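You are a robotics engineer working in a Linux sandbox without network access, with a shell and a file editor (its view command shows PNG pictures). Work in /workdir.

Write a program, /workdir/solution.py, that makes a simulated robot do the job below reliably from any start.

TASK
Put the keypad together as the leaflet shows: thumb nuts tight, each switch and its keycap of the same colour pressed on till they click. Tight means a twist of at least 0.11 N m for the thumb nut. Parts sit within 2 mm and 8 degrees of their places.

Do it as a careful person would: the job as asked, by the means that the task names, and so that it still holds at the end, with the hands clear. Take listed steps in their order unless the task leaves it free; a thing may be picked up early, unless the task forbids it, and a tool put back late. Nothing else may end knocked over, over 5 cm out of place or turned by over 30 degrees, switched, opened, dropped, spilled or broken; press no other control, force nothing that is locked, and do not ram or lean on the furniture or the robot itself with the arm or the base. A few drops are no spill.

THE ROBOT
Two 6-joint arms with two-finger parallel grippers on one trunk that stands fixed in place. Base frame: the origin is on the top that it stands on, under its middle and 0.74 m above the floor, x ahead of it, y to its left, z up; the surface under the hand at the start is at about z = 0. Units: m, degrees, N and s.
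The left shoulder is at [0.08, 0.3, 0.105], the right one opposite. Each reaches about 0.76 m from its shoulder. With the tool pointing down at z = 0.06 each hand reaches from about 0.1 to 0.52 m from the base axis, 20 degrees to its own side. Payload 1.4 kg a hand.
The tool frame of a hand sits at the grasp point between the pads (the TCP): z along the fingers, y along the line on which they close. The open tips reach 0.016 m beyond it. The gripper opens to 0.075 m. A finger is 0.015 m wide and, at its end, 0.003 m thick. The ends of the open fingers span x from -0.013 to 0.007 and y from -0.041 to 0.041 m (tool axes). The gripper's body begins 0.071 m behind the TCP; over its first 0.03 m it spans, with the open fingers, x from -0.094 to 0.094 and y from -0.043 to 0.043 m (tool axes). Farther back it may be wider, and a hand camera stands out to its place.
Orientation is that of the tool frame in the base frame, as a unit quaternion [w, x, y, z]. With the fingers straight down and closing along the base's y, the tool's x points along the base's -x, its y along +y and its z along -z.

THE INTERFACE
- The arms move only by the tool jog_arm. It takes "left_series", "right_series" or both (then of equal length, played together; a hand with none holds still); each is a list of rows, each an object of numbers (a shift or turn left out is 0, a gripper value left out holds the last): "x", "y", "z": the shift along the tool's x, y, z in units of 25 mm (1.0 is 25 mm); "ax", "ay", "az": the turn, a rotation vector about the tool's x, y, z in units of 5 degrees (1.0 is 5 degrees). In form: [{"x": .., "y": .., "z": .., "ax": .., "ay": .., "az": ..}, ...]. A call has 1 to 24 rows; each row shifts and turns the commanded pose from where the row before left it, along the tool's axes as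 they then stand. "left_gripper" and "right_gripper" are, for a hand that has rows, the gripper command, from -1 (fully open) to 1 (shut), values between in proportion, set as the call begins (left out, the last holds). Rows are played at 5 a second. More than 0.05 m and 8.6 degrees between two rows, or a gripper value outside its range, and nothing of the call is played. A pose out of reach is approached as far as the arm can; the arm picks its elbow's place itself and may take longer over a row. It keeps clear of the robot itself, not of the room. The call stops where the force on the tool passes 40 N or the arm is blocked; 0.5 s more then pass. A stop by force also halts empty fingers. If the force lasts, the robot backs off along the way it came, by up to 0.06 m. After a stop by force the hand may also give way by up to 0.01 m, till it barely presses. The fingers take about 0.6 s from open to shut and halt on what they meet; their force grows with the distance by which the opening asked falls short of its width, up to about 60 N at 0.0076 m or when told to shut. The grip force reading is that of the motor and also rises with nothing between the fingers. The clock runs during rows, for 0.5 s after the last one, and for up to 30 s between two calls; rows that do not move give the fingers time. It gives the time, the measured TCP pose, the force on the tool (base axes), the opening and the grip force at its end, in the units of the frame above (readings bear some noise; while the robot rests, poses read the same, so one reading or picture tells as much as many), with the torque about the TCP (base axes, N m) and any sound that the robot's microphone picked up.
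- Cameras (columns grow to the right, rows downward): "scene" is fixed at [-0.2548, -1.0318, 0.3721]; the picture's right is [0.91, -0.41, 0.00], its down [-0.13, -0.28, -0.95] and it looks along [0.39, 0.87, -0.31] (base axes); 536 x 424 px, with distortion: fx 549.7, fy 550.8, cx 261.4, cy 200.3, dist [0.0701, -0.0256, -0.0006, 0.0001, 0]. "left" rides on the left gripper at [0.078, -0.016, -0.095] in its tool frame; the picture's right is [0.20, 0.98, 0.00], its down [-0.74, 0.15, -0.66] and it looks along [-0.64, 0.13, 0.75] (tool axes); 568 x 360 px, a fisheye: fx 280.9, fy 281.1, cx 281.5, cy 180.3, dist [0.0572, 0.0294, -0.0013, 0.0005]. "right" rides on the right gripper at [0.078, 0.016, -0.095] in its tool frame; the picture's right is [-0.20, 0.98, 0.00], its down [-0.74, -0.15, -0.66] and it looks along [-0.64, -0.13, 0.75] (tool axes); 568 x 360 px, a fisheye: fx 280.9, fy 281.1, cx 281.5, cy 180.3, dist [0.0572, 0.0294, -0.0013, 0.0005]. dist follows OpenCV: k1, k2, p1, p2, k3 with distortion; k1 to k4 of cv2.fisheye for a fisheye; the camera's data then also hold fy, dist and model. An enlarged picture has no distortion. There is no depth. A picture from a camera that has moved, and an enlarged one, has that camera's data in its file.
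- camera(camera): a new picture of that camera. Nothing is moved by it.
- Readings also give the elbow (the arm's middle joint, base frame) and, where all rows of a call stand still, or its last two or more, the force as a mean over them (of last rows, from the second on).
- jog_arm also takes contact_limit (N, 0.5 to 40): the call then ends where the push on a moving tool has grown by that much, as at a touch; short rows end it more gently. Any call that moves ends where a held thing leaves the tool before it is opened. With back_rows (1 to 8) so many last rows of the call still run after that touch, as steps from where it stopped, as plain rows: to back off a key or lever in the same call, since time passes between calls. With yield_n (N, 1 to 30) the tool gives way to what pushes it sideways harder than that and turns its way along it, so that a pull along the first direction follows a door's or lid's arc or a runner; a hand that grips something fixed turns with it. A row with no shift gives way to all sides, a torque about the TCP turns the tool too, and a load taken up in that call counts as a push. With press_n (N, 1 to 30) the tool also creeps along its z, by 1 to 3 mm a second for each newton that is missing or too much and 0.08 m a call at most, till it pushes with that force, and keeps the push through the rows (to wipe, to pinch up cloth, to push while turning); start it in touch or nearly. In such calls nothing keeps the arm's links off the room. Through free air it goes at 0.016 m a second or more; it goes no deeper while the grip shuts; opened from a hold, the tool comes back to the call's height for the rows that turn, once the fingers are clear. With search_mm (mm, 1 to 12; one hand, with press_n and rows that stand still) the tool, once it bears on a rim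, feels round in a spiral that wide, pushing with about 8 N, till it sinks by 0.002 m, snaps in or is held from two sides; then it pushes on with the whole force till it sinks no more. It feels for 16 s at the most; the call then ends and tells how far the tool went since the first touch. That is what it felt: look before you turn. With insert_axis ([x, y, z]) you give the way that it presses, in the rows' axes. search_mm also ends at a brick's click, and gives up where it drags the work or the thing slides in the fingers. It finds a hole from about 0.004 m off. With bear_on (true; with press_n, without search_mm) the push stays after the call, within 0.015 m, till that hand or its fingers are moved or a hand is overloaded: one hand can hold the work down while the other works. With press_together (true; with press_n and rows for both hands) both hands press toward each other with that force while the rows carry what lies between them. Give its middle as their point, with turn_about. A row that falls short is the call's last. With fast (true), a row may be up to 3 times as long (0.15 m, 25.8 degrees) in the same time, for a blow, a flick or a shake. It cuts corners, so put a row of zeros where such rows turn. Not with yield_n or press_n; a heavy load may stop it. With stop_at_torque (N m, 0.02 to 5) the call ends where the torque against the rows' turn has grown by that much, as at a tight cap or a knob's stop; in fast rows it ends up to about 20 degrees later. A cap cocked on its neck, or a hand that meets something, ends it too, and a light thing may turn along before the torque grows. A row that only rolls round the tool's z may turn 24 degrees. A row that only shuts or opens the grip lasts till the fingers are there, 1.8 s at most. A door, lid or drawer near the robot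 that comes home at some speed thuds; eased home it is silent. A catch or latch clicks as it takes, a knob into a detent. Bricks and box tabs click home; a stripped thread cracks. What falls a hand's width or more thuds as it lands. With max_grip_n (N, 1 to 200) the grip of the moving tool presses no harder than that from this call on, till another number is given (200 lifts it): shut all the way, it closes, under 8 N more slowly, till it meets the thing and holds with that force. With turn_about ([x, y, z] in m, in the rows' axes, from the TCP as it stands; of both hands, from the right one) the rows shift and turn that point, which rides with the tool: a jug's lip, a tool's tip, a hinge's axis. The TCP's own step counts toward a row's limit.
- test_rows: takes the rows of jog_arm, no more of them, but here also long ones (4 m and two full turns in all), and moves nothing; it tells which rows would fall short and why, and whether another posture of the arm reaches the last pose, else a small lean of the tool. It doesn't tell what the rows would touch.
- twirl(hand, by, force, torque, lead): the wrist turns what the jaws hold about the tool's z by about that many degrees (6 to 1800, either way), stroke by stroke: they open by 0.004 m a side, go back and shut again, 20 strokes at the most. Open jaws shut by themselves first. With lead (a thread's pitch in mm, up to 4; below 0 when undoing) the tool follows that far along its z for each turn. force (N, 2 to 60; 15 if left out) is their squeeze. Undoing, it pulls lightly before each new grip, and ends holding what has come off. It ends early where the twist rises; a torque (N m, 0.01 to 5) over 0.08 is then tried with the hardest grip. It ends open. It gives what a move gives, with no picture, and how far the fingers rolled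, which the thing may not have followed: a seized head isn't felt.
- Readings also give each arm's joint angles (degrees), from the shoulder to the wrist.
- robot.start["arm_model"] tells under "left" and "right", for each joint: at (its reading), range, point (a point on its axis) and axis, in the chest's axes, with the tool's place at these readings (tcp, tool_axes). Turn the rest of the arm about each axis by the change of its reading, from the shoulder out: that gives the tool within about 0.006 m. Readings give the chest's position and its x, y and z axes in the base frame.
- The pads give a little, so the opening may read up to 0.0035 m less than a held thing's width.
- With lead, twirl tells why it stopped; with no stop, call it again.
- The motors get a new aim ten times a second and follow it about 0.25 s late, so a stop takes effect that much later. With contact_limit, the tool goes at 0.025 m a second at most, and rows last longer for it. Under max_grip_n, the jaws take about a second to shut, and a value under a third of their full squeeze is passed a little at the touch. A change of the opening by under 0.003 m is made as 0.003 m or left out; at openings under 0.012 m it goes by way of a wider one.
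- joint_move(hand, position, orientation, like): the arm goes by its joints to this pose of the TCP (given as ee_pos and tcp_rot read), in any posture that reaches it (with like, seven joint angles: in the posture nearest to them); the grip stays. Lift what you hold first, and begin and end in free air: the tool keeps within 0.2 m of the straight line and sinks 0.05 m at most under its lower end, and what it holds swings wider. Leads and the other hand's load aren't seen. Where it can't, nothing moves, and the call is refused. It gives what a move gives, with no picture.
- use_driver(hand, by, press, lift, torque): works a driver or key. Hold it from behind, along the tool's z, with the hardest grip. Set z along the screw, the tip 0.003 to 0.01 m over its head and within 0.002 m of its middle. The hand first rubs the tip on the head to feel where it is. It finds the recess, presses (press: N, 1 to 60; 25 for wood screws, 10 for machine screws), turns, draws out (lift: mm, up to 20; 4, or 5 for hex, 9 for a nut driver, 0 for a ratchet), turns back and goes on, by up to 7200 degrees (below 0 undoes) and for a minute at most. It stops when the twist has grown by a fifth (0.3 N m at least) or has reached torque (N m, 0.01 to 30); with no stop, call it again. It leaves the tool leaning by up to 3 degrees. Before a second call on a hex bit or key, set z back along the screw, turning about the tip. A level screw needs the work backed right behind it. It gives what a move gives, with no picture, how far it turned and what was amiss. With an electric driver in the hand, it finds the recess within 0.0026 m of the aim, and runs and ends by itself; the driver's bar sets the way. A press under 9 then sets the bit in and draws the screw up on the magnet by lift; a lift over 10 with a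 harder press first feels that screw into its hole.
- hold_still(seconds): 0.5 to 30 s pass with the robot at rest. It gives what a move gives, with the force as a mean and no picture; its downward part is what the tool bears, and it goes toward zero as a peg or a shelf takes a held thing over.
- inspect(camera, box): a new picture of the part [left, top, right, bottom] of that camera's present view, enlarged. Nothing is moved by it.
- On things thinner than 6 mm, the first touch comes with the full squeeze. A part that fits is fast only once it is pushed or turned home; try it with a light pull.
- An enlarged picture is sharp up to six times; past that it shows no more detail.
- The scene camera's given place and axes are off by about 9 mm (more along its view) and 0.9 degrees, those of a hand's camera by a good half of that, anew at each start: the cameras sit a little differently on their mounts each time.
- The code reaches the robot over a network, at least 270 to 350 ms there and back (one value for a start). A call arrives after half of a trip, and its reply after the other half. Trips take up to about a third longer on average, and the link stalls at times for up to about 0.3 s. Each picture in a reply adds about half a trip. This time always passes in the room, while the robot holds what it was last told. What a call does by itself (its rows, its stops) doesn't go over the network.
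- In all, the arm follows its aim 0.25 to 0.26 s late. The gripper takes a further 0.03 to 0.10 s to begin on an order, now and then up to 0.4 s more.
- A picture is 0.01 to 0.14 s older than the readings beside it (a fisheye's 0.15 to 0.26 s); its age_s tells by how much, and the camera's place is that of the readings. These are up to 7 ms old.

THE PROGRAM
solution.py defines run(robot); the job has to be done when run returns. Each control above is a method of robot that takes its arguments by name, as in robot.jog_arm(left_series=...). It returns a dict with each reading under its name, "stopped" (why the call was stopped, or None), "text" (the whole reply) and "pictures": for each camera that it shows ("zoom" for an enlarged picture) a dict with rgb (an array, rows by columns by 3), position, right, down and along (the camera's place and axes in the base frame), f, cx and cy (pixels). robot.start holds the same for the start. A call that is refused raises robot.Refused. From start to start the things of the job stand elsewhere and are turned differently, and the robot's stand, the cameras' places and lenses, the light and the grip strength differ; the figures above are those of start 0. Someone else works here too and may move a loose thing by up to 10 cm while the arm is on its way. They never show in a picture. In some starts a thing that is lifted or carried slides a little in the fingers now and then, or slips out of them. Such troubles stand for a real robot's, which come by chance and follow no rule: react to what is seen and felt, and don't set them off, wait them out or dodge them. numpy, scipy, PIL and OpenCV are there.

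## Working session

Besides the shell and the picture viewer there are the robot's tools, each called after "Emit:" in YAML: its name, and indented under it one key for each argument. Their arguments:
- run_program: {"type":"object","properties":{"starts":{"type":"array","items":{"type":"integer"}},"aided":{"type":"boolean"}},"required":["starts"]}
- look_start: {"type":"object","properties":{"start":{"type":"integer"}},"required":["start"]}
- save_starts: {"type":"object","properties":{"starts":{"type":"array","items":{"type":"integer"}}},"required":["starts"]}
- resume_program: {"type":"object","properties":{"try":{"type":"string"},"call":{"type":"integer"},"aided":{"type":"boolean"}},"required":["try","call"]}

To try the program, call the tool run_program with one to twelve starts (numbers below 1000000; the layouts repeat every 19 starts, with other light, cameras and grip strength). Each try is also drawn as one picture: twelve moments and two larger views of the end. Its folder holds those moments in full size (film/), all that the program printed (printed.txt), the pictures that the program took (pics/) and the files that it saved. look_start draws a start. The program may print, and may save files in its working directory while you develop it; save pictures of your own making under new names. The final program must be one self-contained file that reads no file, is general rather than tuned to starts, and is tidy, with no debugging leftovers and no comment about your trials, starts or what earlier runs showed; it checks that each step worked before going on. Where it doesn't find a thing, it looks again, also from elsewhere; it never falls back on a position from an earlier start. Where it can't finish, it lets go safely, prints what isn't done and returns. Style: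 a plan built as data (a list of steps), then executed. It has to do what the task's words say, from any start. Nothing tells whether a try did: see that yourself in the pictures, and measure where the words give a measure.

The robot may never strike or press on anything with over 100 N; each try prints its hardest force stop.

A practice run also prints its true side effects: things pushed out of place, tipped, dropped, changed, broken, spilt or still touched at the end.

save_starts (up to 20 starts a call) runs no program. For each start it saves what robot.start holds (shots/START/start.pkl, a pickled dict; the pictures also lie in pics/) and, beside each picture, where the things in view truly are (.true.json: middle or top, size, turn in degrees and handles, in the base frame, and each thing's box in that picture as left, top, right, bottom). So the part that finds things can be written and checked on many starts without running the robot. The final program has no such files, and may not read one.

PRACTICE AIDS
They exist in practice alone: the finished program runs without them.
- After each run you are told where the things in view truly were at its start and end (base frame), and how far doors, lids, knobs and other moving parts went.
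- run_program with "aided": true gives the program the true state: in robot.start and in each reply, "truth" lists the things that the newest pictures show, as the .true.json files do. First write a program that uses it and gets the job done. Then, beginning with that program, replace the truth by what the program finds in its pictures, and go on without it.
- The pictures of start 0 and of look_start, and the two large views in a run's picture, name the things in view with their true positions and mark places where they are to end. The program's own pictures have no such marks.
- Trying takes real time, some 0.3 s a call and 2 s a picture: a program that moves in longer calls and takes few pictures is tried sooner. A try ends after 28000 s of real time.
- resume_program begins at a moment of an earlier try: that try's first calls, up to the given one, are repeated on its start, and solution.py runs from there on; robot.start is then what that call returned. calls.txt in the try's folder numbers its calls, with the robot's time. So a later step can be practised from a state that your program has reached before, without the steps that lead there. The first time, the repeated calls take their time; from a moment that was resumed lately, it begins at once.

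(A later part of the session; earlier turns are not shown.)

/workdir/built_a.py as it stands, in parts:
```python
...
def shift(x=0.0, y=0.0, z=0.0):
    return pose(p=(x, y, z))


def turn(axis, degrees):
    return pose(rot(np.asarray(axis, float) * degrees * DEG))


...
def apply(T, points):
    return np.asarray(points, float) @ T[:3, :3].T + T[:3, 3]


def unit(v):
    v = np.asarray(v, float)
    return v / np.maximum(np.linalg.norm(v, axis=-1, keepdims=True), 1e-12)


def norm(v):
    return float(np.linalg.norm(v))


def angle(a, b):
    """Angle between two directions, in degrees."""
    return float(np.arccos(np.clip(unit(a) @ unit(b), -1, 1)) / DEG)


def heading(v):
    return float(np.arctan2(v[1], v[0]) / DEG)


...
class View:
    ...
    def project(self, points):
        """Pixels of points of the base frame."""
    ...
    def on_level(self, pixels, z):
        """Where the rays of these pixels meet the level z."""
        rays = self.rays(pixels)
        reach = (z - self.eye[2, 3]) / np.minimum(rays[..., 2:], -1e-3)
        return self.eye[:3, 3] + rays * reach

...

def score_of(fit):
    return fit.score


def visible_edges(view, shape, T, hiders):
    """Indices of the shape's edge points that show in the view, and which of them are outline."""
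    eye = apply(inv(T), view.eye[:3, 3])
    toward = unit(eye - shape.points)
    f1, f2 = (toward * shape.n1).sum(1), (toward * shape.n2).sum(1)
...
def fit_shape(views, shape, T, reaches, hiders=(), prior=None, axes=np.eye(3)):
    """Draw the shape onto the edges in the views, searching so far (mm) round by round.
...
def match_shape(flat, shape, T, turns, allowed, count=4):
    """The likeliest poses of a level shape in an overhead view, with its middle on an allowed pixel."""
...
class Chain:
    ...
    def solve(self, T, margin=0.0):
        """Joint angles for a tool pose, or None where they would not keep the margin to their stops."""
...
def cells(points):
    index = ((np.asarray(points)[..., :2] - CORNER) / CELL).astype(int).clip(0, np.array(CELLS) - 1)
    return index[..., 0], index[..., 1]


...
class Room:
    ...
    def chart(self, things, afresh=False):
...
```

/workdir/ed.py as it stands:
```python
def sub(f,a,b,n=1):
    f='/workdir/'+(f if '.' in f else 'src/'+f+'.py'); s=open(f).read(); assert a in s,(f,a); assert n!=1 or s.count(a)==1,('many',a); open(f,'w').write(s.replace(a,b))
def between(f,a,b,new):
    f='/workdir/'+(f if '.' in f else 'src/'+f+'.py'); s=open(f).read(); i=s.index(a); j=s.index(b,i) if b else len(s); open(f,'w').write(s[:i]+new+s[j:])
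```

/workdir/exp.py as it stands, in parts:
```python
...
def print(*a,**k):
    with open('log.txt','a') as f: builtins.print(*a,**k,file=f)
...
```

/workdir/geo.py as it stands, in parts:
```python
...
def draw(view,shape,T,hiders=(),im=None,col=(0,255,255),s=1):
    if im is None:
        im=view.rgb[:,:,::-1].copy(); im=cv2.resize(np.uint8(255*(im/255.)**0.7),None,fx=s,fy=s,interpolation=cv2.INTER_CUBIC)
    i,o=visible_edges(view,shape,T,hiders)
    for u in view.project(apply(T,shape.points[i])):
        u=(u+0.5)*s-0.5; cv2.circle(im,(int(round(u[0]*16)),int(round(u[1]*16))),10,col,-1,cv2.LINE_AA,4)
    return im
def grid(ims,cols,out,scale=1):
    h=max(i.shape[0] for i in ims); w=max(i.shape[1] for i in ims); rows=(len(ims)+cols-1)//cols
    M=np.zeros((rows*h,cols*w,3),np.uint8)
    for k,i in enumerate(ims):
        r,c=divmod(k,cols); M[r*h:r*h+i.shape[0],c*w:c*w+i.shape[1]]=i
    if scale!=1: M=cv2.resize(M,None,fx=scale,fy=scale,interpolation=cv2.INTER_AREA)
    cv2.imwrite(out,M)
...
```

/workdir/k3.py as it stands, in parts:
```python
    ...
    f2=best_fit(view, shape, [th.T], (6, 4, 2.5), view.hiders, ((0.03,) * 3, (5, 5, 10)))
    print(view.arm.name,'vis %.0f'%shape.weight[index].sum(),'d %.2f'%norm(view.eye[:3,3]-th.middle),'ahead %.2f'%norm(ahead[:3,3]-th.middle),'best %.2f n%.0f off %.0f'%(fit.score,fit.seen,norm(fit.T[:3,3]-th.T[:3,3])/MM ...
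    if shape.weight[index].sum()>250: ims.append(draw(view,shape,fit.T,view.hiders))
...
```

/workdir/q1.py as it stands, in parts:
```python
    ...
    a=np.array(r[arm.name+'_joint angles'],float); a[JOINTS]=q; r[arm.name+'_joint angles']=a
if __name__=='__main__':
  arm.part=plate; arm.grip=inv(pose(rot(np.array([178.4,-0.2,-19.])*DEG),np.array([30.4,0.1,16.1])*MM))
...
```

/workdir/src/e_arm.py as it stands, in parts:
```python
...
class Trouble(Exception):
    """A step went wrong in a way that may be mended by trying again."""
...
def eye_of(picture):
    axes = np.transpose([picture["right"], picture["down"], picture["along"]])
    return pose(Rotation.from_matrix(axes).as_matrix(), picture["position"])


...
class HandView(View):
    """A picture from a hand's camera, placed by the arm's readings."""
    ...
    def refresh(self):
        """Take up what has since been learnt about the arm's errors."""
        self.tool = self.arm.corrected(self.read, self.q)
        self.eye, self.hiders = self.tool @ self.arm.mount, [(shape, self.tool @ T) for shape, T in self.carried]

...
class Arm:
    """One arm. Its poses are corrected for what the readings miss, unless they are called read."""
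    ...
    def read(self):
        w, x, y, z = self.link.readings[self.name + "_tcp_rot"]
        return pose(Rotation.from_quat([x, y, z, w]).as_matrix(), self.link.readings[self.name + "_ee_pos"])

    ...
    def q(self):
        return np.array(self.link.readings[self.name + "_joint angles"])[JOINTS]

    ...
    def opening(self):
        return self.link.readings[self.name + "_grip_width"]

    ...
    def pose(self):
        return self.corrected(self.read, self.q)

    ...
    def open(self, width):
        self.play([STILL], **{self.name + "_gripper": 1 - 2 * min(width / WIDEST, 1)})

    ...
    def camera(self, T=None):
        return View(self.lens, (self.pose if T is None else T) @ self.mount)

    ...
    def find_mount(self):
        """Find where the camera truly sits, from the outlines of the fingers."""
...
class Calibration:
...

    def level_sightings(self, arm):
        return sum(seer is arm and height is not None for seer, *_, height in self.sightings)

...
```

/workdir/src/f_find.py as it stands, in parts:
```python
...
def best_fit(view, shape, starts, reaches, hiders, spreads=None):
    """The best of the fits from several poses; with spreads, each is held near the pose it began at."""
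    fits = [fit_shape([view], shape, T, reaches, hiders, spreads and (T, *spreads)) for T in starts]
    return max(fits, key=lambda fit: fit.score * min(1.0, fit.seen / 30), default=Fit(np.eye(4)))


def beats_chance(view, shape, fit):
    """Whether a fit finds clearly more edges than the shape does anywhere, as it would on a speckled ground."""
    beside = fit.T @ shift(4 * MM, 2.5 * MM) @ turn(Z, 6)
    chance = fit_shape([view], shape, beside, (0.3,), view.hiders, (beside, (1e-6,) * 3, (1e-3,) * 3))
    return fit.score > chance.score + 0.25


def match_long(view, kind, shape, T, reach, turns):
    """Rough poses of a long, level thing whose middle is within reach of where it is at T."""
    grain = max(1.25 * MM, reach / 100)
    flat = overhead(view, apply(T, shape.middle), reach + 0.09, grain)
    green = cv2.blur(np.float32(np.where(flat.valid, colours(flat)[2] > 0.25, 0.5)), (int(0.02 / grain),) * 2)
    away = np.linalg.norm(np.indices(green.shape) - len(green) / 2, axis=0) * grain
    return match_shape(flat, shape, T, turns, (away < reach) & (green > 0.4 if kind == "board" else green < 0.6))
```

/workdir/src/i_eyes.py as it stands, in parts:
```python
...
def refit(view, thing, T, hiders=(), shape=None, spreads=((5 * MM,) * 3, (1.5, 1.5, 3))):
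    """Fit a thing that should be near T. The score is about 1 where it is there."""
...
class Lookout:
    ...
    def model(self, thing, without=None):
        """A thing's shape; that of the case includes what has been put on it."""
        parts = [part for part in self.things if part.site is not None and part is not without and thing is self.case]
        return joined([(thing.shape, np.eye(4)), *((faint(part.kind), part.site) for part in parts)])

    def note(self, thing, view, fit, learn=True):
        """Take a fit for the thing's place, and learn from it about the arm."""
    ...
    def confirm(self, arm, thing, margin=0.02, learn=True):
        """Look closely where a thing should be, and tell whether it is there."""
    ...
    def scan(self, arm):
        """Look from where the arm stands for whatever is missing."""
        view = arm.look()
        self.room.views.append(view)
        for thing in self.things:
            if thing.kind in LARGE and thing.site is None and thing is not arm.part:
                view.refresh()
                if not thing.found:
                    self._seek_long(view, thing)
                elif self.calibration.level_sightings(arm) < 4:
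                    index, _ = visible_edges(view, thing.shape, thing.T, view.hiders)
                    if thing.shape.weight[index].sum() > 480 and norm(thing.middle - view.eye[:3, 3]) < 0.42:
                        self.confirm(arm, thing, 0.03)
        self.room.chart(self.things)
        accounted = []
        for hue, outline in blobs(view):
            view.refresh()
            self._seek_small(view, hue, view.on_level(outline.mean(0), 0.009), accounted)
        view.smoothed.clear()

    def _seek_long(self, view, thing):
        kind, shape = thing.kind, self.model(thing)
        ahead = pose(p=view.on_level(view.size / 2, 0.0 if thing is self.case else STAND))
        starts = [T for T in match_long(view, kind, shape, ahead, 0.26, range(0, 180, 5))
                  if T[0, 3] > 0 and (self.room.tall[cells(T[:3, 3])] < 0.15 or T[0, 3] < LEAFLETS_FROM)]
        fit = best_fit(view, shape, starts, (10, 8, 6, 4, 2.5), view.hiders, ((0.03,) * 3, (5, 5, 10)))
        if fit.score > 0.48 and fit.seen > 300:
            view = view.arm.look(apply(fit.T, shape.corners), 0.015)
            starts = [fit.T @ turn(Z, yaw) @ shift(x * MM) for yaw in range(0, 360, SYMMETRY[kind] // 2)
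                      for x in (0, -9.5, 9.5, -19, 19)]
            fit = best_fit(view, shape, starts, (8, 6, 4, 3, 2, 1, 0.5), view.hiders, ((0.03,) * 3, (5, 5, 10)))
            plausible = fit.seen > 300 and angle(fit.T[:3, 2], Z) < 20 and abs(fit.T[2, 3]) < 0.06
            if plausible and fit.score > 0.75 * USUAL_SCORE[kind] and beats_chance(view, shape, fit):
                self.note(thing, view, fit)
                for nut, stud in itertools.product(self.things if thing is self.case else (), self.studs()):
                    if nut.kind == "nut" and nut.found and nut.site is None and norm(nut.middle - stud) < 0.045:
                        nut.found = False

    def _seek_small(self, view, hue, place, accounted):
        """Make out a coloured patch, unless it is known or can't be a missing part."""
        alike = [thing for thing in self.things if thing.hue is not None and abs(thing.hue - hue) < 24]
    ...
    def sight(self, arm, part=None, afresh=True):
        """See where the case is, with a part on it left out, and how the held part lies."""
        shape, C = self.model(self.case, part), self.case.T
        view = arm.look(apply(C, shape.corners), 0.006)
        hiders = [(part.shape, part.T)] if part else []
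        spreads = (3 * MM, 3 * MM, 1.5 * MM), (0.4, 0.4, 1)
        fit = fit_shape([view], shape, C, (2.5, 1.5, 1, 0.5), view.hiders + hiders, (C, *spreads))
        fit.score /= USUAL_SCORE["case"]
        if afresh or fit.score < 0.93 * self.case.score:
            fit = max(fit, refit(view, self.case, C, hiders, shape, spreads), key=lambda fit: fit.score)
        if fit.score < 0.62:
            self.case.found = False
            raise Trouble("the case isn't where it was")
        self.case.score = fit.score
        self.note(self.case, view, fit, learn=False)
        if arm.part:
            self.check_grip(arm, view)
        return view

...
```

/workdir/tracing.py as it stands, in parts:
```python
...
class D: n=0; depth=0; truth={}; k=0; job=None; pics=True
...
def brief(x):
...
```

```bash
cd /workdir; cat > rp.py <<'E'
"""offline replay of the scans of a run, from its pictures"""
from tracing import *
import json,tracing
def load(f):
    j=json.load(open(f+'.json')); j['rgb']=np.ascontiguousarray(cv2.imread(f+'.png')[:,:,::-1]); return j
def setarm(arm,j,w):
    read=eye_of(j)@inv(arm.stated_mount); q=arm.chain.solve(read,-20)
    r=arm.link.readings; x,y,z,ww=Rotation.from_matrix(read[:3,:3]).as_quat()
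    r[arm.name+'_tcp_rot']=[ww,x,y,z]; r[arm.name+'_ee_pos']=read[:3,3]; r[arm.name+'_grip_width']=w
    a=np.array(r[arm.name+'_joint angles'],float); a[JOINTS]=q; r[arm.name+'_joint angles']=a
def replay(run,start,last,verbose=True):
    class R: pass
    R.start=pickle.load(open(f'shots/{start}/start.pkl','rb'))
    job=Job(R,PLAN); H=job.hands
    fs=[f[:-4] for f in sorted(glob.glob(f'runs/{run}/pics/*.png'))][3:]
    H.room.views=[HandView(a.lens,a) for a in H.arms]; H.room.chart(job.things)
    queue=[]
    def look(arm,points=None,margin=0):
        if points is None: return HandView(cur,arm)
        if not queue: print('   no zoom left'); raise Trouble('no zoom')
        u=unit(np.atleast_2d(points).mean(0)-arm.camera().eye[:3,3]); Rr=arm.read[:3,:3]@arm.stated_mount[:3,:3]@(arm.pose@arm.mount)[:3,:3].T
        k=min(range(len(queue)),key=lambda k:angle(Rr@u,np.array(queue[k][1]['along'])))
        f,j=queue[k]; D.n=int(f.split('/')[-1][:3]); 
        if verbose: print('   zoom',D.n,'off %.0f'%angle(Rr@u,np.array(j['along'])))
        return HandView(j,arm)
    Arm.look=look
    for a,ff in zip(H.arms,(fs[0:2],fs[2:4])):
        js=[load(f) for f in ff]; it=iter(js)
        Arm.look=lambda arm,*_: HandView(next(it),arm); Arm.open=lambda *_:None
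        # the pose for the mount is irrelevant except for the zoom's own axes
        a._js=js
    return job,fs
E
cat runs/055_start32/pics/005_zoom.json | tr -d ' \n'; echo; sed -n '/^class HandView/,/^class Link/p' src/e_arm.py | head -20; python - <<'E'
import json
for f in ('039_left','040_zoom','041_zoom','042_zoom'):
    j=json.load(open(f'/workdir/runs/055_start32/pics/{f}.json')); print(f,j['position'],j['along'],j['f'],j['cx'],j['cy'])
E
```

```text
{"position":[0.2246,0.2822,0.2383],"right":[-0.2051,0.9787,0.0066],"down":[0.7593,0.1549,0.6321],"along":[0.6176,0.1346,-0.7749],"f":1345.3,"cx":656.7,"cy":426.9,"age_s":0.192}
class HandView(View):
    """A picture from a hand's camera, placed by the arm's readings."""

    def __init__(self, picture, arm):
        super().__init__(picture, None)
        self.arm, self.read, self.q, self.carried = arm, arm.read, arm.q, arm.carried()
        self.refresh()

    def refresh(self):
        """Take up what has since been learnt about the arm's errors."""
        self.tool = self.arm.corrected(self.read, self.q)
        self.eye, self.hiders = self.tool @ self.arm.mount, [(shape, self.tool @ T) for shape, T in self.carried]

    def empty_handed(self):
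        """The same view with the fingers alone taken to hide things."""
        view = copy.copy(self)
        view.hiders, view.cues = self.hiders[:1], {}
        return view


039_left [0.318, 0.3774, 0.2463] [0.1089, -0.6401, -0.7606] 280.9 281.5 180.3
040_zoom [0.318, 0.3774, 0.2463] [0.109, -0.6401, -0.7605] 799.1 -87.3 535.1
041_zoom [0.3181, 0.3774, 0.2464] [0.109, -0.6401, -0.7605] 1425.3 -374.6 314.4
042_zoom [0.3181, 0.3774, 0.2464] [0.109, -0.6401, -0.7605] 1577.3 304.9 710.2
```

```bash
cd /workdir; cat > rp.py <<'E'
"""offline replay of the scans of a run, from its pictures"""
from tracing import *
import json,tracing
tracing.log=lib.log=print
tracing.save=lambda *a:None; tracing.dump=lambda *a:None
def load(f):
    j=json.load(open(f+'.json')); j['rgb']=np.ascontiguousarray(cv2.imread(f+'.png')[:,:,::-1]); j['n']=int(f.split('/')[-1].split('_')[0]); return j
def setarm(arm,j,w):
    read=eye_of(j)@inv(arm.stated_mount); q=arm.chain.solve(read,-20)
    r=arm.link.readings; x,y,z,ww=Rotation.from_matrix(read[:3,:3]).as_quat()
    r[arm.name+'_tcp_rot']=[ww,x,y,z]; r[arm.name+'_ee_pos']=read[:3,3]; r[arm.name+'_grip_width']=w
    a=np.array(r[arm.name+'_joint angles'],float); a[JOINTS]=q; r[arm.name+'_joint angles']=a
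class S: cur=None; zooms=[]
def look(arm,points=None,margin=0):
    if points is None: return HandView(S.cur,arm)
    p=np.atleast_2d(points).mean(0); vs=[HandView(j,arm) for j in S.zooms]
    offs=[norm(v.project(p)/v.size-0.5) for v in vs]
    if not vs or min(offs)>0.3: print('   no such zoom'); v=HandView(S.cur,arm); v.rgb=v.rgb*0; return v
    k=int(np.argmin(offs)); D.n=S.zooms[k]['n']; return vs[k]
Arm.look=look; Arm.open=lambda *_:None
def replay(run,start,last):
    class R: pass
    R.start=pickle.load(open(f'shots/{start}/start.pkl','rb'))
    job=Job(R,PLAN); H=job.hands
    fs=[f[:-4] for f in sorted(glob.glob(f'runs/{run}/pics/*.png'))][3:]
    H.room.views=[HandView(a.lens,a) for a in H.arms]; H.room.chart(job.things)
    for a,ff in zip(H.arms,(fs[0:2],fs[2:4])):
        S.zooms=[load(f) for f in ff]; S.cur=S.zooms[0]; setarm(a,S.cur,0.07); a.find_mount()
    groups=[]
    for f in fs[4:]:
        if 'zoom' in f: groups[-1].append(f)
        else: groups.append([f])
    for g in groups:
        S.cur=load(g[0]); D.n=S.cur['n']
        if D.n>last: break
        S.zooms=[load(f) for f in g[1:]]; a=H.arms['right' in g[0]]; setarm(a,S.cur,0.013)
        print('SCAN',g[0][-9:],brief(a.pose)); job.lookout.scan(a)
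        for b in H.arms: print('      ',b.name,b.errors[:6].round(1))
    return job
if __name__=='__main__': job=replay(sys.argv[1],sys.argv[2],int(sys.argv[3]))
E
python rp.py 055_start32 32 125 2>&1 | cut -c1-150 | grep -v "scan(\|  = "
```

```text
6 find_mount(L) -> None (True, array([-3.46,  1.72, -5.18, -0.34,  0.09,  0.43])) 
14 find_mount(R) -> None (True, array([-3.5 , -1.19,  0.42, -0.1 ,  0.39, -0.23])) 
SCAN 020_right <322 -230 150 h-165 t0>
  21 note(case . 0.83) -> None <357 35 -0 h-92 t0> 
  24 rec hue 7 [251. -13.   9.] switch 1.13 <252 -7 -1 h44 t1> tilt 1
  24 note(red switch . 1.13) -> None <252 -11 3 h44 t1> 
  26 rec hue 48 [479. -42.   9.] switch 1.16 <486 -35 -2 h-2 t1> tilt 1
  26 note(yellow switch . 1.16) -> None <480 -40 3 h-2 t1> 
  27 rec hue 25 [415.  15.   9.] switch 1.19 <419 21 -1 h-20 t1> tilt 1
  27 note(orange switch . 1.19) -> None <416 16 3 h-20 t1> 
  28 rec hue 24 [ 403. -235.    9.] keycap 1.05 <403 -235 5 h-41 t0> tilt 0
  28 note(orange keycap . 1.05) -> None <404 -235 3 h-41 t0> 
  29 rec hue 118 [ 440. -366.    9.] keycap 1.06 <445 -370 -2 h-53 t0> tilt 0
  29 note(green keycap . 1.06) -> None <441 -367 3 h-53 t0> 
  30 rec hue 221 [416. 133.   9.] switch 1.09 <421 141 -1 h-18 t0> tilt 0
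  30 note(blue switch . 1.09) -> None <418 135 3 h-18 t0> 
       left [ 0.   0.2  0.3 -1.   0.   0. ]
       right [ 0.   0.2  0.3 -4.  -2.4 -0.1]
SCAN /039_left <332 299 150 h90 t0>
  40 note(board . 0.73) -> None <446 270 -10 h-90 t7> 
  41 rec hue 113 [484. 220.   9.] switch 1.06 <482 212 -1 h-66 t79> tilt 79
  41 note(green switch . 1.06) -> None <476 218 10 h-66 t79> 
  42 rec hue 292 [333. 267.   9.] switch 0.98 <335 262 4 h-143 t2> tilt 2
  42 note(purple switch . 0.98) -> None <336 261 3 h-143 t2> 
       left [-0.   0.3  0.3 -1.5  0.4  0. ]
       right [-0.   0.2  0.3 -4.  -2.4 -0.1]
SCAN 050_right <345 -464 111 h60 t0>
  51 rec hue 7 [ 368. -584.    9.] switch 0.50 <368 -576 5 h-167 t68> tilt 68
       left [-0.   0.3  0.3 -1.5  0.4  0. ]
       right [-0.   0.2  0.3 -4.  -2.4 -0.1]
SCAN /059_left <379 379 109 h-75 t3>
  60 rec hue 41 [422. 374.   9.] nut 0.75 <421 371 5 h-8 t2> tilt 2
  60 note(brass nut . 0.75) -> None <422 373 6 h-8 t2> 
       left [-0.   0.3  0.3 -2.2  0.5  0. ]
       right [ 0.   0.2  0.3 -4.  -2.4 -0.1]
SCAN 068_right <381 -213 110 h-75 t0>
  69 note(plate . 0.79) -> None <449 -227 14 h-93 t1> 
  70 rec hue 7 [ 538. -245.    9.] keycap 1.07 <540 -244 1 h-57 t0> tilt 0
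  70 note(red keycap . 1.07) -> None <539 -245 3 h-57 t0> 
  71 rec hue 49 [236. -80.   9.] keycap 1.05 <229 -70 -3 h73 t1> tilt 1
  71 note(yellow keycap . 1.05) -> None <234 -77 3 h73 t1> 
  72 rec hue 45 [ 205. -231.    9.] nut 1.00 <198 -229 -3 h69 t1> tilt 1
  72 note(brass nut . 1.00) -> None <204 -232 3 h69 t1> 
  73 rec hue 224 [ 273. -156.    9.] keycap 1.07 <272 -155 4 h69 t1> tilt 1
  73 note(blue keycap . 1.07) -> None <272 -154 3 h69 t1> 
  74 rec hue 284 [ 499. -207.    9.] keycap 1.00 <497 -206 4 h-17 t24> tilt 24
  74 note(purple keycap . 1.00) -> None <496 -207 7 h-17 t24> 
       left [-0.   0.2  0.2 -8.9  1.1  0. ]
       right [ 0.   0.2  0.3 -4.2 -2.4  0.3]
SCAN 080_right <293 -533 108 h135 t0>
       left [-0.   0.2  0.2 -8.9  1.1  0. ]
       right [ 0.   0.2  0.3 -4.2 -2.4  0.3]
SCAN 085_right <60 -630 109 h180 t0>
       left [-0.   0.2  0.2 -8.9  1.1  0. ]
       right [ 0.   0.2  0.3 -4.2 -2.4  0.3]
SCAN /092_left <347 130 110 h60 t1>
       left [-0.   0.2  0.2 -8.9  1.1  0. ]
       right [ 0.   0.2  0.3 -4.2 -2.4  0.3]
SCAN /098_left <344 463 111 h-60 t1>
       left [-0.   0.2  0.2 -8.9  1.1  0. ]
       right [ 0.   0.2  0.3 -4.2 -2.4  0.3]
SCAN 105_right <345 -466 111 h150 t0>
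       left [-0.   0.2  0.2 -8.9  1.1  0. ]
       right [ 0.   0.2  0.3 -4.2 -2.4  0.3]
SCAN /119_left <392 298 111 h90 t1>
  152 refit board 0.29 n643 d [-6.1  2.   1.2  0.1 -0.2 -0.1]
       left [-0.   0.2  0.2 -8.9  1.1  0. ]
       right [ 0.   0.2  0.3 -4.2 -2.4  0.3]
```

```bash
cd /workdir; cat > q7.py <<'E'
import rp
from rp import *
job=replay('055_start32',32,39)
a=job.hands.arms[0]; b=job.things[1]
v=HandView(load('runs/055_start32/pics/040_zoom'),a)
sh=b.shape; ims=[draw(v,sh,b.T,v.hiders)]
T=pose(rot(Z*-95*DEG),[0.444,0.273,0.012])
best=None
for dx,dy in itertools.product((-10,0,10),repeat=2):
  for yaw in (0,180):
    f=fit_shape([v],sh,shift(dx*MM,dy*MM)@T@turn(Z,yaw),(8,6,4,3,2,1,.5),v.hiders); print(dx,dy,yaw,round(f.score,2),round(f.seen),brief(f.T))
    if best is None or f.score>best.score: best=f
ims.append(draw(v,sh,best.T,v.hiders)); grid(ims,2,'v/a.png',1.3)
E
python q7.py | tail -18 | cut -c1-150; grep -h "note(case\|note(board\|note(plate" runs/054_*/log.txt | awk '{print $2,$4}' | sed 's/note(//; s/)//' | awk '{k=$1" "int($2*20)/20; c[k]++} END{for(k in c) print k,c[k]}' | sort | tr '\n' ';'
```

```text
-10 -10 0 0.59 612 <437 263 11 h-95 t10>
-10 -10 180 0.34 617 <428 266 21 h83 t12>
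-10 0 0 0.73 643 <450 267 -12 h-89 t9>
-10 0 180 0.38 643 <431 276 17 h92 t15>
-10 10 0 0.85 643 <438 282 10 h-90 t2>
-10 10 180 0.41 643 <432 284 16 h88 t11>
0 -10 0 0.26 617 <442 264 12 h-107 t12>
0 -10 180 0.33 611 <444 262 6 h69 t24>
0 0 0 0.31 643 <431 283 31 h-87 t16>
0 0 180 0.37 643 <447 272 1 h88 t6>
0 10 0 0.3 643 <437 286 23 h-93 t7>
0 10 180 0.38 617 <443 283 9 h86 t9>
10 -10 0 0.44 592 <455 262 10 h-101 t17>
10 -10 180 0.46 591 <459 257 4 h75 t21>
10 0 0 0.47 617 <473 266 -18 h-94 t8>
10 0 180 0.44 634 <449 280 19 h62 t36>
10 10 0 0.42 617 <463 279 -3 h-99 t14>
10 10 180 0.48 617 <462 280 -1 h82 t12>
board 0.75 1;board 0.8 8;board 0.85 3;board 0.95 4;board 1 20;board 1.05 22;case 0.7 4;case 0.75 21;case 0.8 23;case 0.85 212;case 0.9 319;case 0.95 698;case 1 822;case 1.05 347;case 1.1 5;plate 0.7 1;plate 0.75 1;plate 0.8 5;plate 0.85 12;plate 0.9 7;plate 0.95 25;plate 1 12;plate 1.05 3;
```

View /workdir/v/a.png

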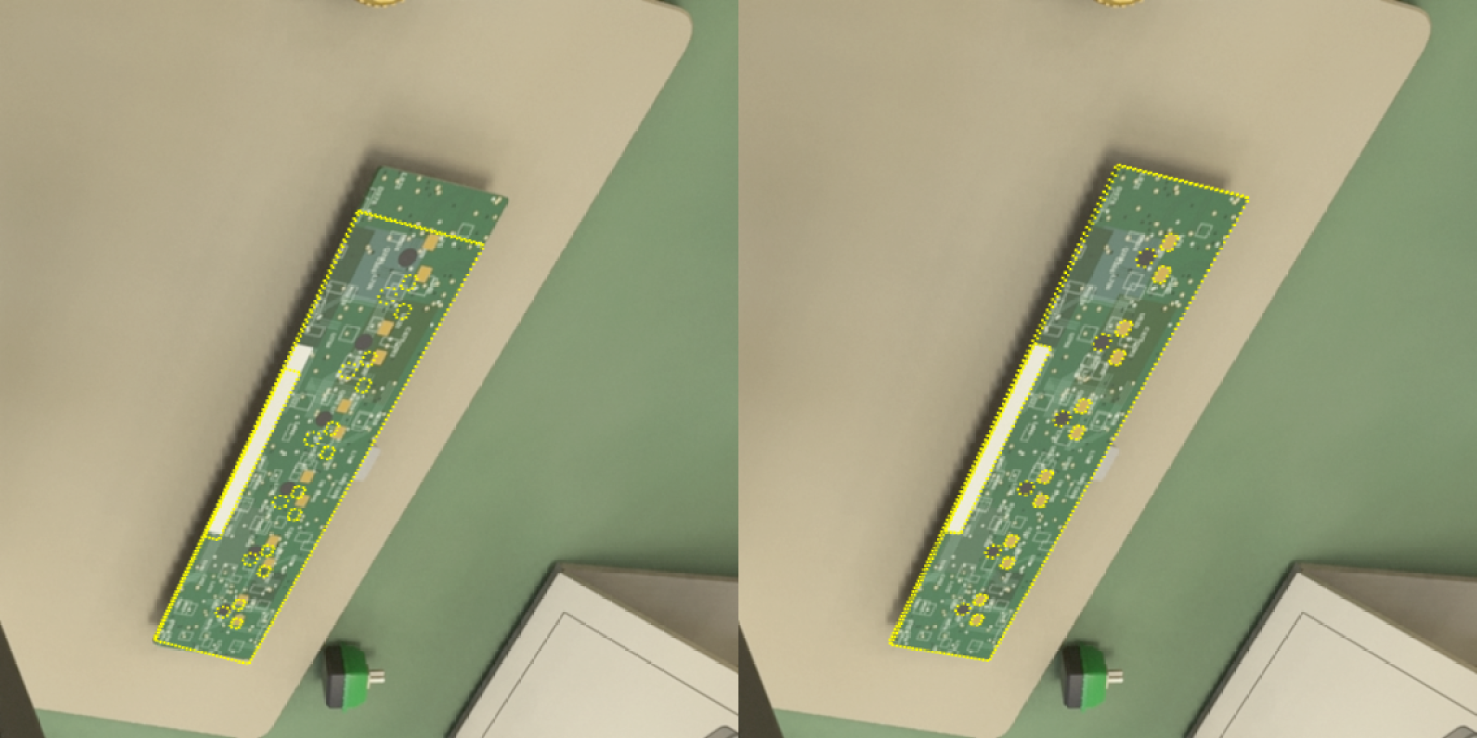

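```bash
cd /workdir; cat ed.py; cp -r src src_a; grep -n "def joined" -A16 src/b_shapes.py; cat > r_all.py <<'E'
import rp,io,contextlib,re
from rp import *
for run in sys.argv[1:]:
    start=run.split('start')[1]; buf=io.StringIO()
    fs=sorted(glob.glob(f'runs/{run}/pics/*_left.png')+glob.glob(f'runs/{run}/pics/*_right.png'))
    t=time.process_time()
    with contextlib.redirect_stdout(buf): job=replay(run,start,175)
    notes=re.findall(r'note\((case|board|plate) \. ([\d.]+)\)',buf.getvalue())
    print(run,[str(t) for t in job.things if not t.found],' '.join(k[0]+s for k,s in notes),[a.errors[3:6].round(1).tolist() for a in job.hands.arms],[job.lookout.calibration.level_sightings(a) for a in job.hands.arms],'%.0fs'%(time.process_time()-t),flush=True)
E
R=$(ls runs | grep "^05[45]_"); (python r_all.py $(echo $R | cut -d' ' -f1-10) > o1.txt 2>&1 &  python r_all.py $(echo $R | cut -d' ' -f11-19) > o2.txt 2>&1; wait); cat o1.txt o2.txt | cut -c1-220; cat o1.txt o2.txt > base_wake.txt
```

```text
def sub(f,a,b,n=1):
    f='/workdir/'+(f if '.' in f else 'src/'+f+'.py'); s=open(f).read(); assert a in s,(f,a); assert n!=1 or s.count(a)==1,('many',a); open(f,'w').write(s.replace(a,b))
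def between(f,a,b,new):
    f='/workdir/'+(f if '.' in f else 'src/'+f+'.py'); s=open(f).read(); i=s.index(a); j=s.index(b,i) if b else len(s); open(f,'w').write(s[:i]+new+s[j:])
93:def joined(placed):
94-    """One shape made of several, each given with its pose."""
95-    whole, columns = Shape(0), []
96-    for shape, T in placed:
97-        R, p = T[:3, :3], T[:3, 3]
98-        whole.solids += [(n @ R.T, d + n @ R.T @ p, apply(T, corners), cue) for n, d, corners, cue in shape.solids]
99-        columns.append([apply(T, shape.points), *(v @ R.T for v in (shape.tangents, shape.n1, shape.n2, shape.out)),
100-                        shape.smooth, shape.cue, shape.weight])
101-    return whole.done([np.concatenate(column) for column in zip(*columns)])
102-
103-
104-COLOURS = ("red", "orange", "yellow", "green", "blue", "purple")
105-HOLES = (np.arange(6) - 2.5) * 19.05
106-STUDS = (-86.0, 86.0)
107-FINGER = ((16, -3.7, 7.0, 2.8), (2.3, -16.2, 7.0, 5.3), (-11.3, -25.7, 7.1, 7.6), (-30, -48, 7.3, 15),
108-          (-43, -94, 7.45, 21), (-62, -94, 7.5, 24))  # along the tool's z: back edge, front edge and thickness
109-
054_start19 [] c0.82 p0.73 b0.84 [[0.8, 1.8, 0.1], [-0.6, -1.9, -1.2]] [1, 4] 12s
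054_start20 [] b0.84 c0.82 p0.81 [[-0.1, -2.1, 1.6], [1.9, -0.4, -0.0]] [2, 2] 16s
054_start21 [] p0.83 b0.82 c0.82 [[-0.3, 0.3, -0.2], [2.2, -0.4, -1.0]] [3, 2] 19s
054_start22 [] p0.89 c0.86 b0.77 [[2.6, -0.6, -0.4], [-4.7, 0.6, 0.0]] [4, 1] 14s
054_start23 [] p0.89 c0.83 b0.86 [[2.1, -2.4, 0.1], [-0.2, -1.7, -4.3]] [4, 2] 16s
054_start24 [] p0.87 c0.84 b0.84 [[-0.5, 1.6, 0.2], [-1.0, -1.2, -4.1]] [4, 1] 12s
054_start26 ['blue switch'] c0.85 p0.85 b0.88 [[-0.8, -0.2, -0.0], [-0.4, -2.8, -2.3]] [1, 3] 13s
054_start27 ['board'] p0.86 c0.80 [[4.7, -0.1, -1.7], [-0.1, 0.5, -2.6]] [1, 4] 23s
054_start29 [] p0.87 b0.83 c0.83 [[1.9, 2.0, 0.3], [-6.4, -0.2, 3.0]] [4, 1] 18s
054_start30 [] c0.79 p0.88 b0.67 [[-2.4, -0.6, 0.4], [4.1, 1.1, -0.1]] [4, 2] 16s
054_start34 [] p0.86 b0.74 c0.83 [[-2.5, -0.7, 1.1], [-2.7, 0.1, -0.9]] [3, 1] 16s
054_start37 ['brass nut'] p0.83 b0.82 c0.82 [[0.4, 0.1, -2.4], [-1.1, 1.7, 1.0]] [3, 3] 19s
055_start25 [] p0.85 c0.84 b0.83 [[1.0, -0.4, 1.6], [-4.3, 0.9, 0.0]] [4, 1] 13s
055_start28 [] c0.82 b0.93 p0.85 [[-3.7, -0.5, 1.6], [1.0, -2.6, 2.1]] [2, 4] 16s
055_start31 [] b0.91 p0.88 c0.86 [[-2.5, 0.8, -0.4], [0.0, 0.3, -1.7]] [3, 0] 20s
055_start32 [] c0.83 b0.73 p0.79 [[-8.9, 1.1, 0.0], [-4.2, -2.4, 0.3]] [1, 2] 11s
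055_start33 ['case'] p0.81 b0.88 [[4.0, 1.2, 0.1], [-1.0, -1.3, 0.6]] [1, 2] 23s
055_start35 [] p0.74 c0.75 b0.85 [[-0.2, -1.2, 2.9], [-3.0, 1.5, -0.5]] [3, 2] 15s
055_start36 [] c0.83 b0.81 p0.85 [[2.0, 1.5, -2.1], [-4.4, -2.1, -0.1]] [4, 1] 10s
```

```bash
cd /workdir; cat > p2.py <<'E'
from ed import *
sub('c_fit','''def score_of(fit):
    return fit.score
''','''def score_of(fit):
    return fit.score


def evidence(fit):
    """How surely a fit is no accident: a pose in which little would show explains little."""
    return (fit.score - 0.25) * np.sqrt(fit.seen)
''')
sub('f_find','''    return max(fits, key=lambda fit: fit.score * min(1.0, fit.seen / 30), default=Fit(np.eye(4)))
''','''    return max(fits, key=evidence, default=Fit(np.eye(4)))
''')
sub('f_find','''    return match_shape(flat, shape, T, turns, (away < reach) & (green > 0.4 if kind == "board" else green < 0.6))
''','''    built_on = len(shape.solids) > len(SHAPES[kind].solids)
    likely = green > 0.4 if kind == "board" else (green < 0.6) | built_on
    return match_shape(flat, shape, T, turns, (away < reach) & likely)


def levelled(view, T, height):
    """The level pose at this height in which a long thing shows in the same place and direction as at T."""
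    ends = view.on_level(view.project(apply(T, np.outer((-0.05, 0.05), X))), height)
    return pose(rot(Z * heading(ends[1] - ends[0]) * DEG), ends.mean(0))
''')
between('i_eyes','''                view.refresh()
                if not thing.found:''','''        self.room.chart(self.things)
        accounted''','''                view.refresh()
                if thing.found and self.calibration.level_sightings(arm) < 4:
                    index, _ = visible_edges(view, thing.shape, thing.T, view.hiders)
                    plain = thing.shape.weight[index].sum() > 480 and norm(thing.middle - view.eye[:3, 3]) < 0.42
                    if plain and not self.confirm(arm, thing, 0.03):
                        self._seek_long(view, thing)
                if not thing.found:
                    self._seek_long(view, thing)
''')
between('i_eyes','''    def _seek_long''','''                for nut, stud''','''    def _seek_long(self, view, thing):
        kind, shape, height = thing.kind, self.model(thing), 0.0 if thing is self.case else STAND
        ahead, spreads = pose(p=view.on_level(view.size / 2, height)), ((0.03,) * 3, (5, 5, 10))
        starts = [T for T in match_long(view, kind, shape, ahead, 0.26, range(0, 180, 5))
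                  if T[0, 3] > 0 and (self.room.tall[cells(T[:3, 3])] < 0.15 or T[0, 3] < LEAFLETS_FROM)]
        fit = best_fit(view, shape, starts, (10, 8, 6, 4, 2.5), view.hiders, spreads)
        if fit.score > 0.48 and fit.seen > 300:
            view = view.arm.look(apply(fit.T, shape.corners), 0.015)
            starts = [fit.T @ turn(Z, yaw) @ shift(x * MM) for yaw in range(0, SYMMETRY[kind], 180)
                      for x in (0, -9.5, 9.5, -19, 19)]
            fit = best_fit(view, shape, starts, (8, 6, 4, 3, 2, 1, 0.5), view.hiders, spreads)
            starts = [levelled(view, fit.T, height + z * MM) @ shift(x * MM) for x in (-8, 0, 8) for z in (-12, 0, 12)]
            fit = best_fit(view, shape, [fit.T, *starts], (4, 3, 2, 1, 0.5), view.hiders, spreads)
            plausible = fit.seen > 300 and angle(fit.T[:3, 2], Z) < 20 and abs(fit.T[2, 3]) < 0.06
            if plausible and fit.score > 0.75 * USUAL_SCORE[kind] and beats_chance(view, shape, fit):
                if thing.found:  # it has been moved, or it was mistaken before
                    self.calibration.forget(thing.key)
                    thing.found = False
                self.note(thing, view, fit)
''')
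sub('e_arm','''    def level_sightings(''','''    def forget(self, key):
        self.sightings = [sighting for sighting in self.sightings if sighting[3] is not key]

    def level_sightings(''')
sub('i_eyes','''            fit = max(fit, refit(view, self.case, C, hiders, shape, spreads), key=lambda fit: fit.score)''','''            fit = max(fit, refit(view, self.case, C, hiders, shape, spreads), key=evidence)''')
E
python p2.py; sed -i 's/(\[\\d.\]+)\\)/([\\d.]+)/' r_all.py; R=$(ls runs | grep "^05[45]_"); (python r_all.py $(echo $R | cut -d' ' -f1-10) > o1.txt 2>&1 &  python r_all.py $(echo $R | cut -d' ' -f11-19) > o2.txt 2>&1; wait); cat o1.txt o2.txt | cut -c1-220
```

```text
054_start19 [] c0.82 p0.74 b0.84 c0.97 p1.00 [[0.8, 1.8, 0.1], [-0.6, -1.9, -1.2]] [1, 4] 13s
054_start20 [] b0.84 c0.82 p0.81 b1.00 [[-0.1, -2.1, 1.5], [1.8, -0.3, -0.1]] [2, 2] 17s
054_start21 [] p0.83 b0.82 b1.02 p0.98 c0.82 [[-0.3, 0.3, -0.2], [2.2, -0.4, -1.0]] [3, 2] 19s
054_start22 [] p0.89 c0.86 b0.87 b1.01 c1.09 [[2.6, -0.3, 0.1], [-4.7, 0.6, 0.0]] [4, 1] 15s
054_start23 [] p0.89 c0.83 b0.86 b1.03 c1.09 p0.98 [[2.1, -2.4, 0.0], [-0.2, -1.7, -4.2]] [4, 2] 18s
054_start24 [] p0.87 c0.84 b0.84 c1.03 b1.07 [[-0.5, 1.6, 0.2], [-1.1, -1.2, -4.1]] [4, 1] 13s
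054_start26 ['blue switch'] c0.85 p0.85 b0.88 p0.99 [[-0.8, -0.2, -0.0], [-0.4, -2.8, -2.3]] [1, 3] 14s
054_start27 [] p0.86 p1.03 b0.66 c0.80 p0.92 c0.97 [[-0.2, -3.9, 3.1], [-0.5, 0.3, -2.1]] [2, 4] 19s
054_start29 ['orange keycap'] p0.87 b0.83 c0.83 p1.01 b0.99 [[1.9, 2.1, 0.3], [-6.4, -0.2, 3.1]] [4, 1] 18s
054_start30 [] c0.79 p0.88 p0.95 b0.82 b0.96 c0.95 [[-2.7, -0.5, 0.6], [4.0, 1.1, -0.1]] [4, 2] 17s
054_start34 [] p0.86 b0.88 c0.83 b1.01 [[-2.6, -0.2, 1.8], [-2.8, 0.1, 0.0]] [3, 1] 16s
054_start37 ['brass nut'] p0.83 b0.82 p0.91 b0.93 p0.95 c0.82 [[0.6, -0.1, -2.9], [-1.1, 1.6, 0.7]] [3, 3] 19s
055_start25 [] p0.85 c0.84 b0.83 c1.06 b1.06 [[1.0, -0.4, 1.6], [-4.3, 0.9, 0.0]] [4, 1] 13s
055_start28 [] c0.82 b0.86 c1.04 b1.10 p0.85 p1.00 c1.04 [[-3.6, -0.5, 1.1], [1.0, -2.6, 2.1]] [3, 4] 14s
055_start31 [] b0.91 p0.88 c0.86 [[-2.5, 0.8, -0.4], [0.0, 0.3, -1.7]] [3, 0] 23s
055_start32 [] c0.83 b0.85 p0.80 [[-3.0, 1.3, 0.1], [-4.3, -2.6, 0.3]] [1, 2] 13s
055_start33 ['case'] p0.81 p1.04 b0.88 [[4.0, 1.2, 0.1], [-1.0, -1.3, 0.6]] [1, 2] 23s
055_start35 [] p0.82 p0.87 c0.75 b0.85 c1.06 b1.00 [[-0.2, -1.2, 3.1], [-3.0, 1.6, 0.2]] [3, 3] 16s
055_start36 [] c0.83 b0.81 p0.85 c1.04 b1.00 [[2.0, 1.5, -2.1], [-4.4, -2.1, -0.1]] [4, 1] 10s
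```

```bash
cd /workdir; python rp.py 054_start27 27 260 2>&1 | grep "SCAN\|note(case\|note(board\|note(plate\|left \|refit\|no such" | cut -c1-110 | head -70; grep "note(board\|scan(" runs/054_start27/log.txt | head -20 | cut -c1-110; python rp.py 054_start29 29 175 2>&1 | grep "orange\|hue 2[0-9] \|no such" | cut -c1-110
```

```text
SCAN 019_right <330 -300 150 h180 t0>
  22 note(plate . 0.86) -> None <448 -326 14 h87 t0> 
       left [ 0.   0.2  0.3 -1.   0.   0. ]
SCAN /037_left <330 303 150 h90 t0>
       left [ 0.   0.2  0.3 -1.   0.  -0. ]
SCAN 050_right <329 -299 150 h-90 t0>
  51 refit plate 1.03 n662 d [-1.2  2.1  0.5  0.3 -0.2  0.2]
  51 note(plate . 1.03 True) -> None <448 -323 14 h88 t0> 
   no such zoom
   no such zoom
       left [ 0.   0.2  0.3 -1.   0.  -0. ]
SCAN /062_left <331 299 152 h-180 t6>
  63 note(board . 0.66) -> None <507 135 14 h-84 t16> 
       left [-0.   0.2  0.3 -2.2 -3.   0.3]
SCAN 068_right <194 -534 150 h30 t0>
       left [-0.   0.2  0.3 -2.2 -3.   0.3]
SCAN 073_right <195 -534 150 h119 t0>
       left [-0.   0.2  0.3 -2.2 -3.   0.3]
SCAN /080_left <334 305 158 h-88 t7>
       left [-0.   0.2  0.3 -2.2 -3.   0.3]
SCAN 088_right <129 -41 151 h-105 t0>
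  89 note(case . 0.80) -> None <392 -31 -0 h-18 t0> 
       left [ 0.   0.2  0.3 -2.3 -2.9  0.3]
SCAN 094_right <389 -300 109 h90 t0>
  95 refit plate 0.92 n655 d [ 0.7 -2.3 -0.9  0.8  0.2 -0.3]
  95 note(plate . 0.92 True) -> None <450 -321 14 h89 t1> 
       left [ 0.   0.2  0.3 -2.3 -2.9  0.3]
SCAN 100_right <292 -533 109 h45 t1>
       left [ 0.   0.2  0.3 -2.3 -2.9  0.3]
SCAN /107_left <103 18 151 h107 t7>
  108 refit case 0.97 n856 d [-12.5 -37.3   9.3  -6.4  -2.5   2.1]
  108 note(case . 0.97 True) -> None <374 -27 0 h-12 t5> 
       left [-0.3  0.2  0.3 -0.2 -3.9  3.1]
  16 scan(R)
  31 scan(L)
    33 note(board . 0.80) -> None <462 169 14 h-84 t0> 
  42 scan(R)
  52 scan(L)
    54 note(board . 0.96 True) -> None <459 163 14 h-86 t0> 
  57 scan(R)
  61 scan(R)
  67 scan(L)
  73 scan(R)
  78 scan(R)
  83 scan(R)
  89 scan(L)
  131 note(board . 1.04 True) -> None <461 165 14 h-85 t0> 
  134 note(board . 1.01 False) -> None <460 165 14 h-85 t0> 
  136 note(board . 1.03 False) -> None <460 164 14 h-85 t0> 
  46 rec hue 23 [121. 183.   9.] switch 1.05 <116 172 -4 h-179 t2> tilt 2
  46 note(orange switch . 1.05) -> None <121 180 3 h-179 t2> 
  83 rec hue 22 [ 257. -112.    9.] nut 0.74 <274 -129 -3 h47 t42> tilt 138
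```

```bash
cd /workdir; cat > q8.py <<'E'
import rp,io,contextlib
from rp import *
ims=[]
_b=lib.beats_chance
_bf=lib.best_fit
def bf(view,shape,starts,reaches,hiders,spreads=None):
    f=_bf(view,shape,starts,reaches,hiders,spreads)
    if sys._getframe(1).f_code.co_name=='_seek_long' and D.n in WANT and sys._getframe(1).f_locals['kind']==KIND:
        sys.stderr.write('%d %s %s %.2f n%.0f %s\n'%(D.n,KIND,reaches[0],f.score,f.seen,brief(f.T)))
        if reaches[0]!=8: ims.append(draw(view,shape,f.T,view.hiders))
    return f
lib.best_fit=bf
for run,KIND,WANT,last in (('054_start27','board',(37,38,39,40,62,63),63),('054_start19','plate',range(20,30),22),('055_start35','case',range(20,200),0)):
    if last:
      with contextlib.redirect_stdout(io.StringIO()): replay(run,run.split('start')[1],last)
grid(ims,3,'v/a.png')
E
python q8.py; ls runs/054_start27/pics/0[34]*.png
```

```text
runs/054_start27/pics/037_left.png
runs/054_start27/pics/038_zoom.png
runs/054_start27/pics/039_zoom.png
runs/054_start27/pics/040_zoom.png
runs/054_start27/pics/041_zoom.png
runs/054_start27/pics/043_zoom.png37 board 10 0.55 n617 <497 148 3 h91 t6>
38 board 8 0.50 n602 <494 144 9 h-85 t3>
38 board 4 0.51 n602 <492 146 11 h-84 t4>
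62 board 10 0.56 n643 <503 153 2 h94 t2>
63 board 8 0.63 n643 <507 132 -2 h-84 t16>
63 board 4 0.66 n643 <504 142 1 h-84 t15>
22 plate 10 0.88 n690 <335 -427 10 h90 t4>
23 plate 8 0.73 n690 <335 -426 12 h90 t0>
23 plate 4 0.74 n690 <335 -425 13 h90 t0>
```

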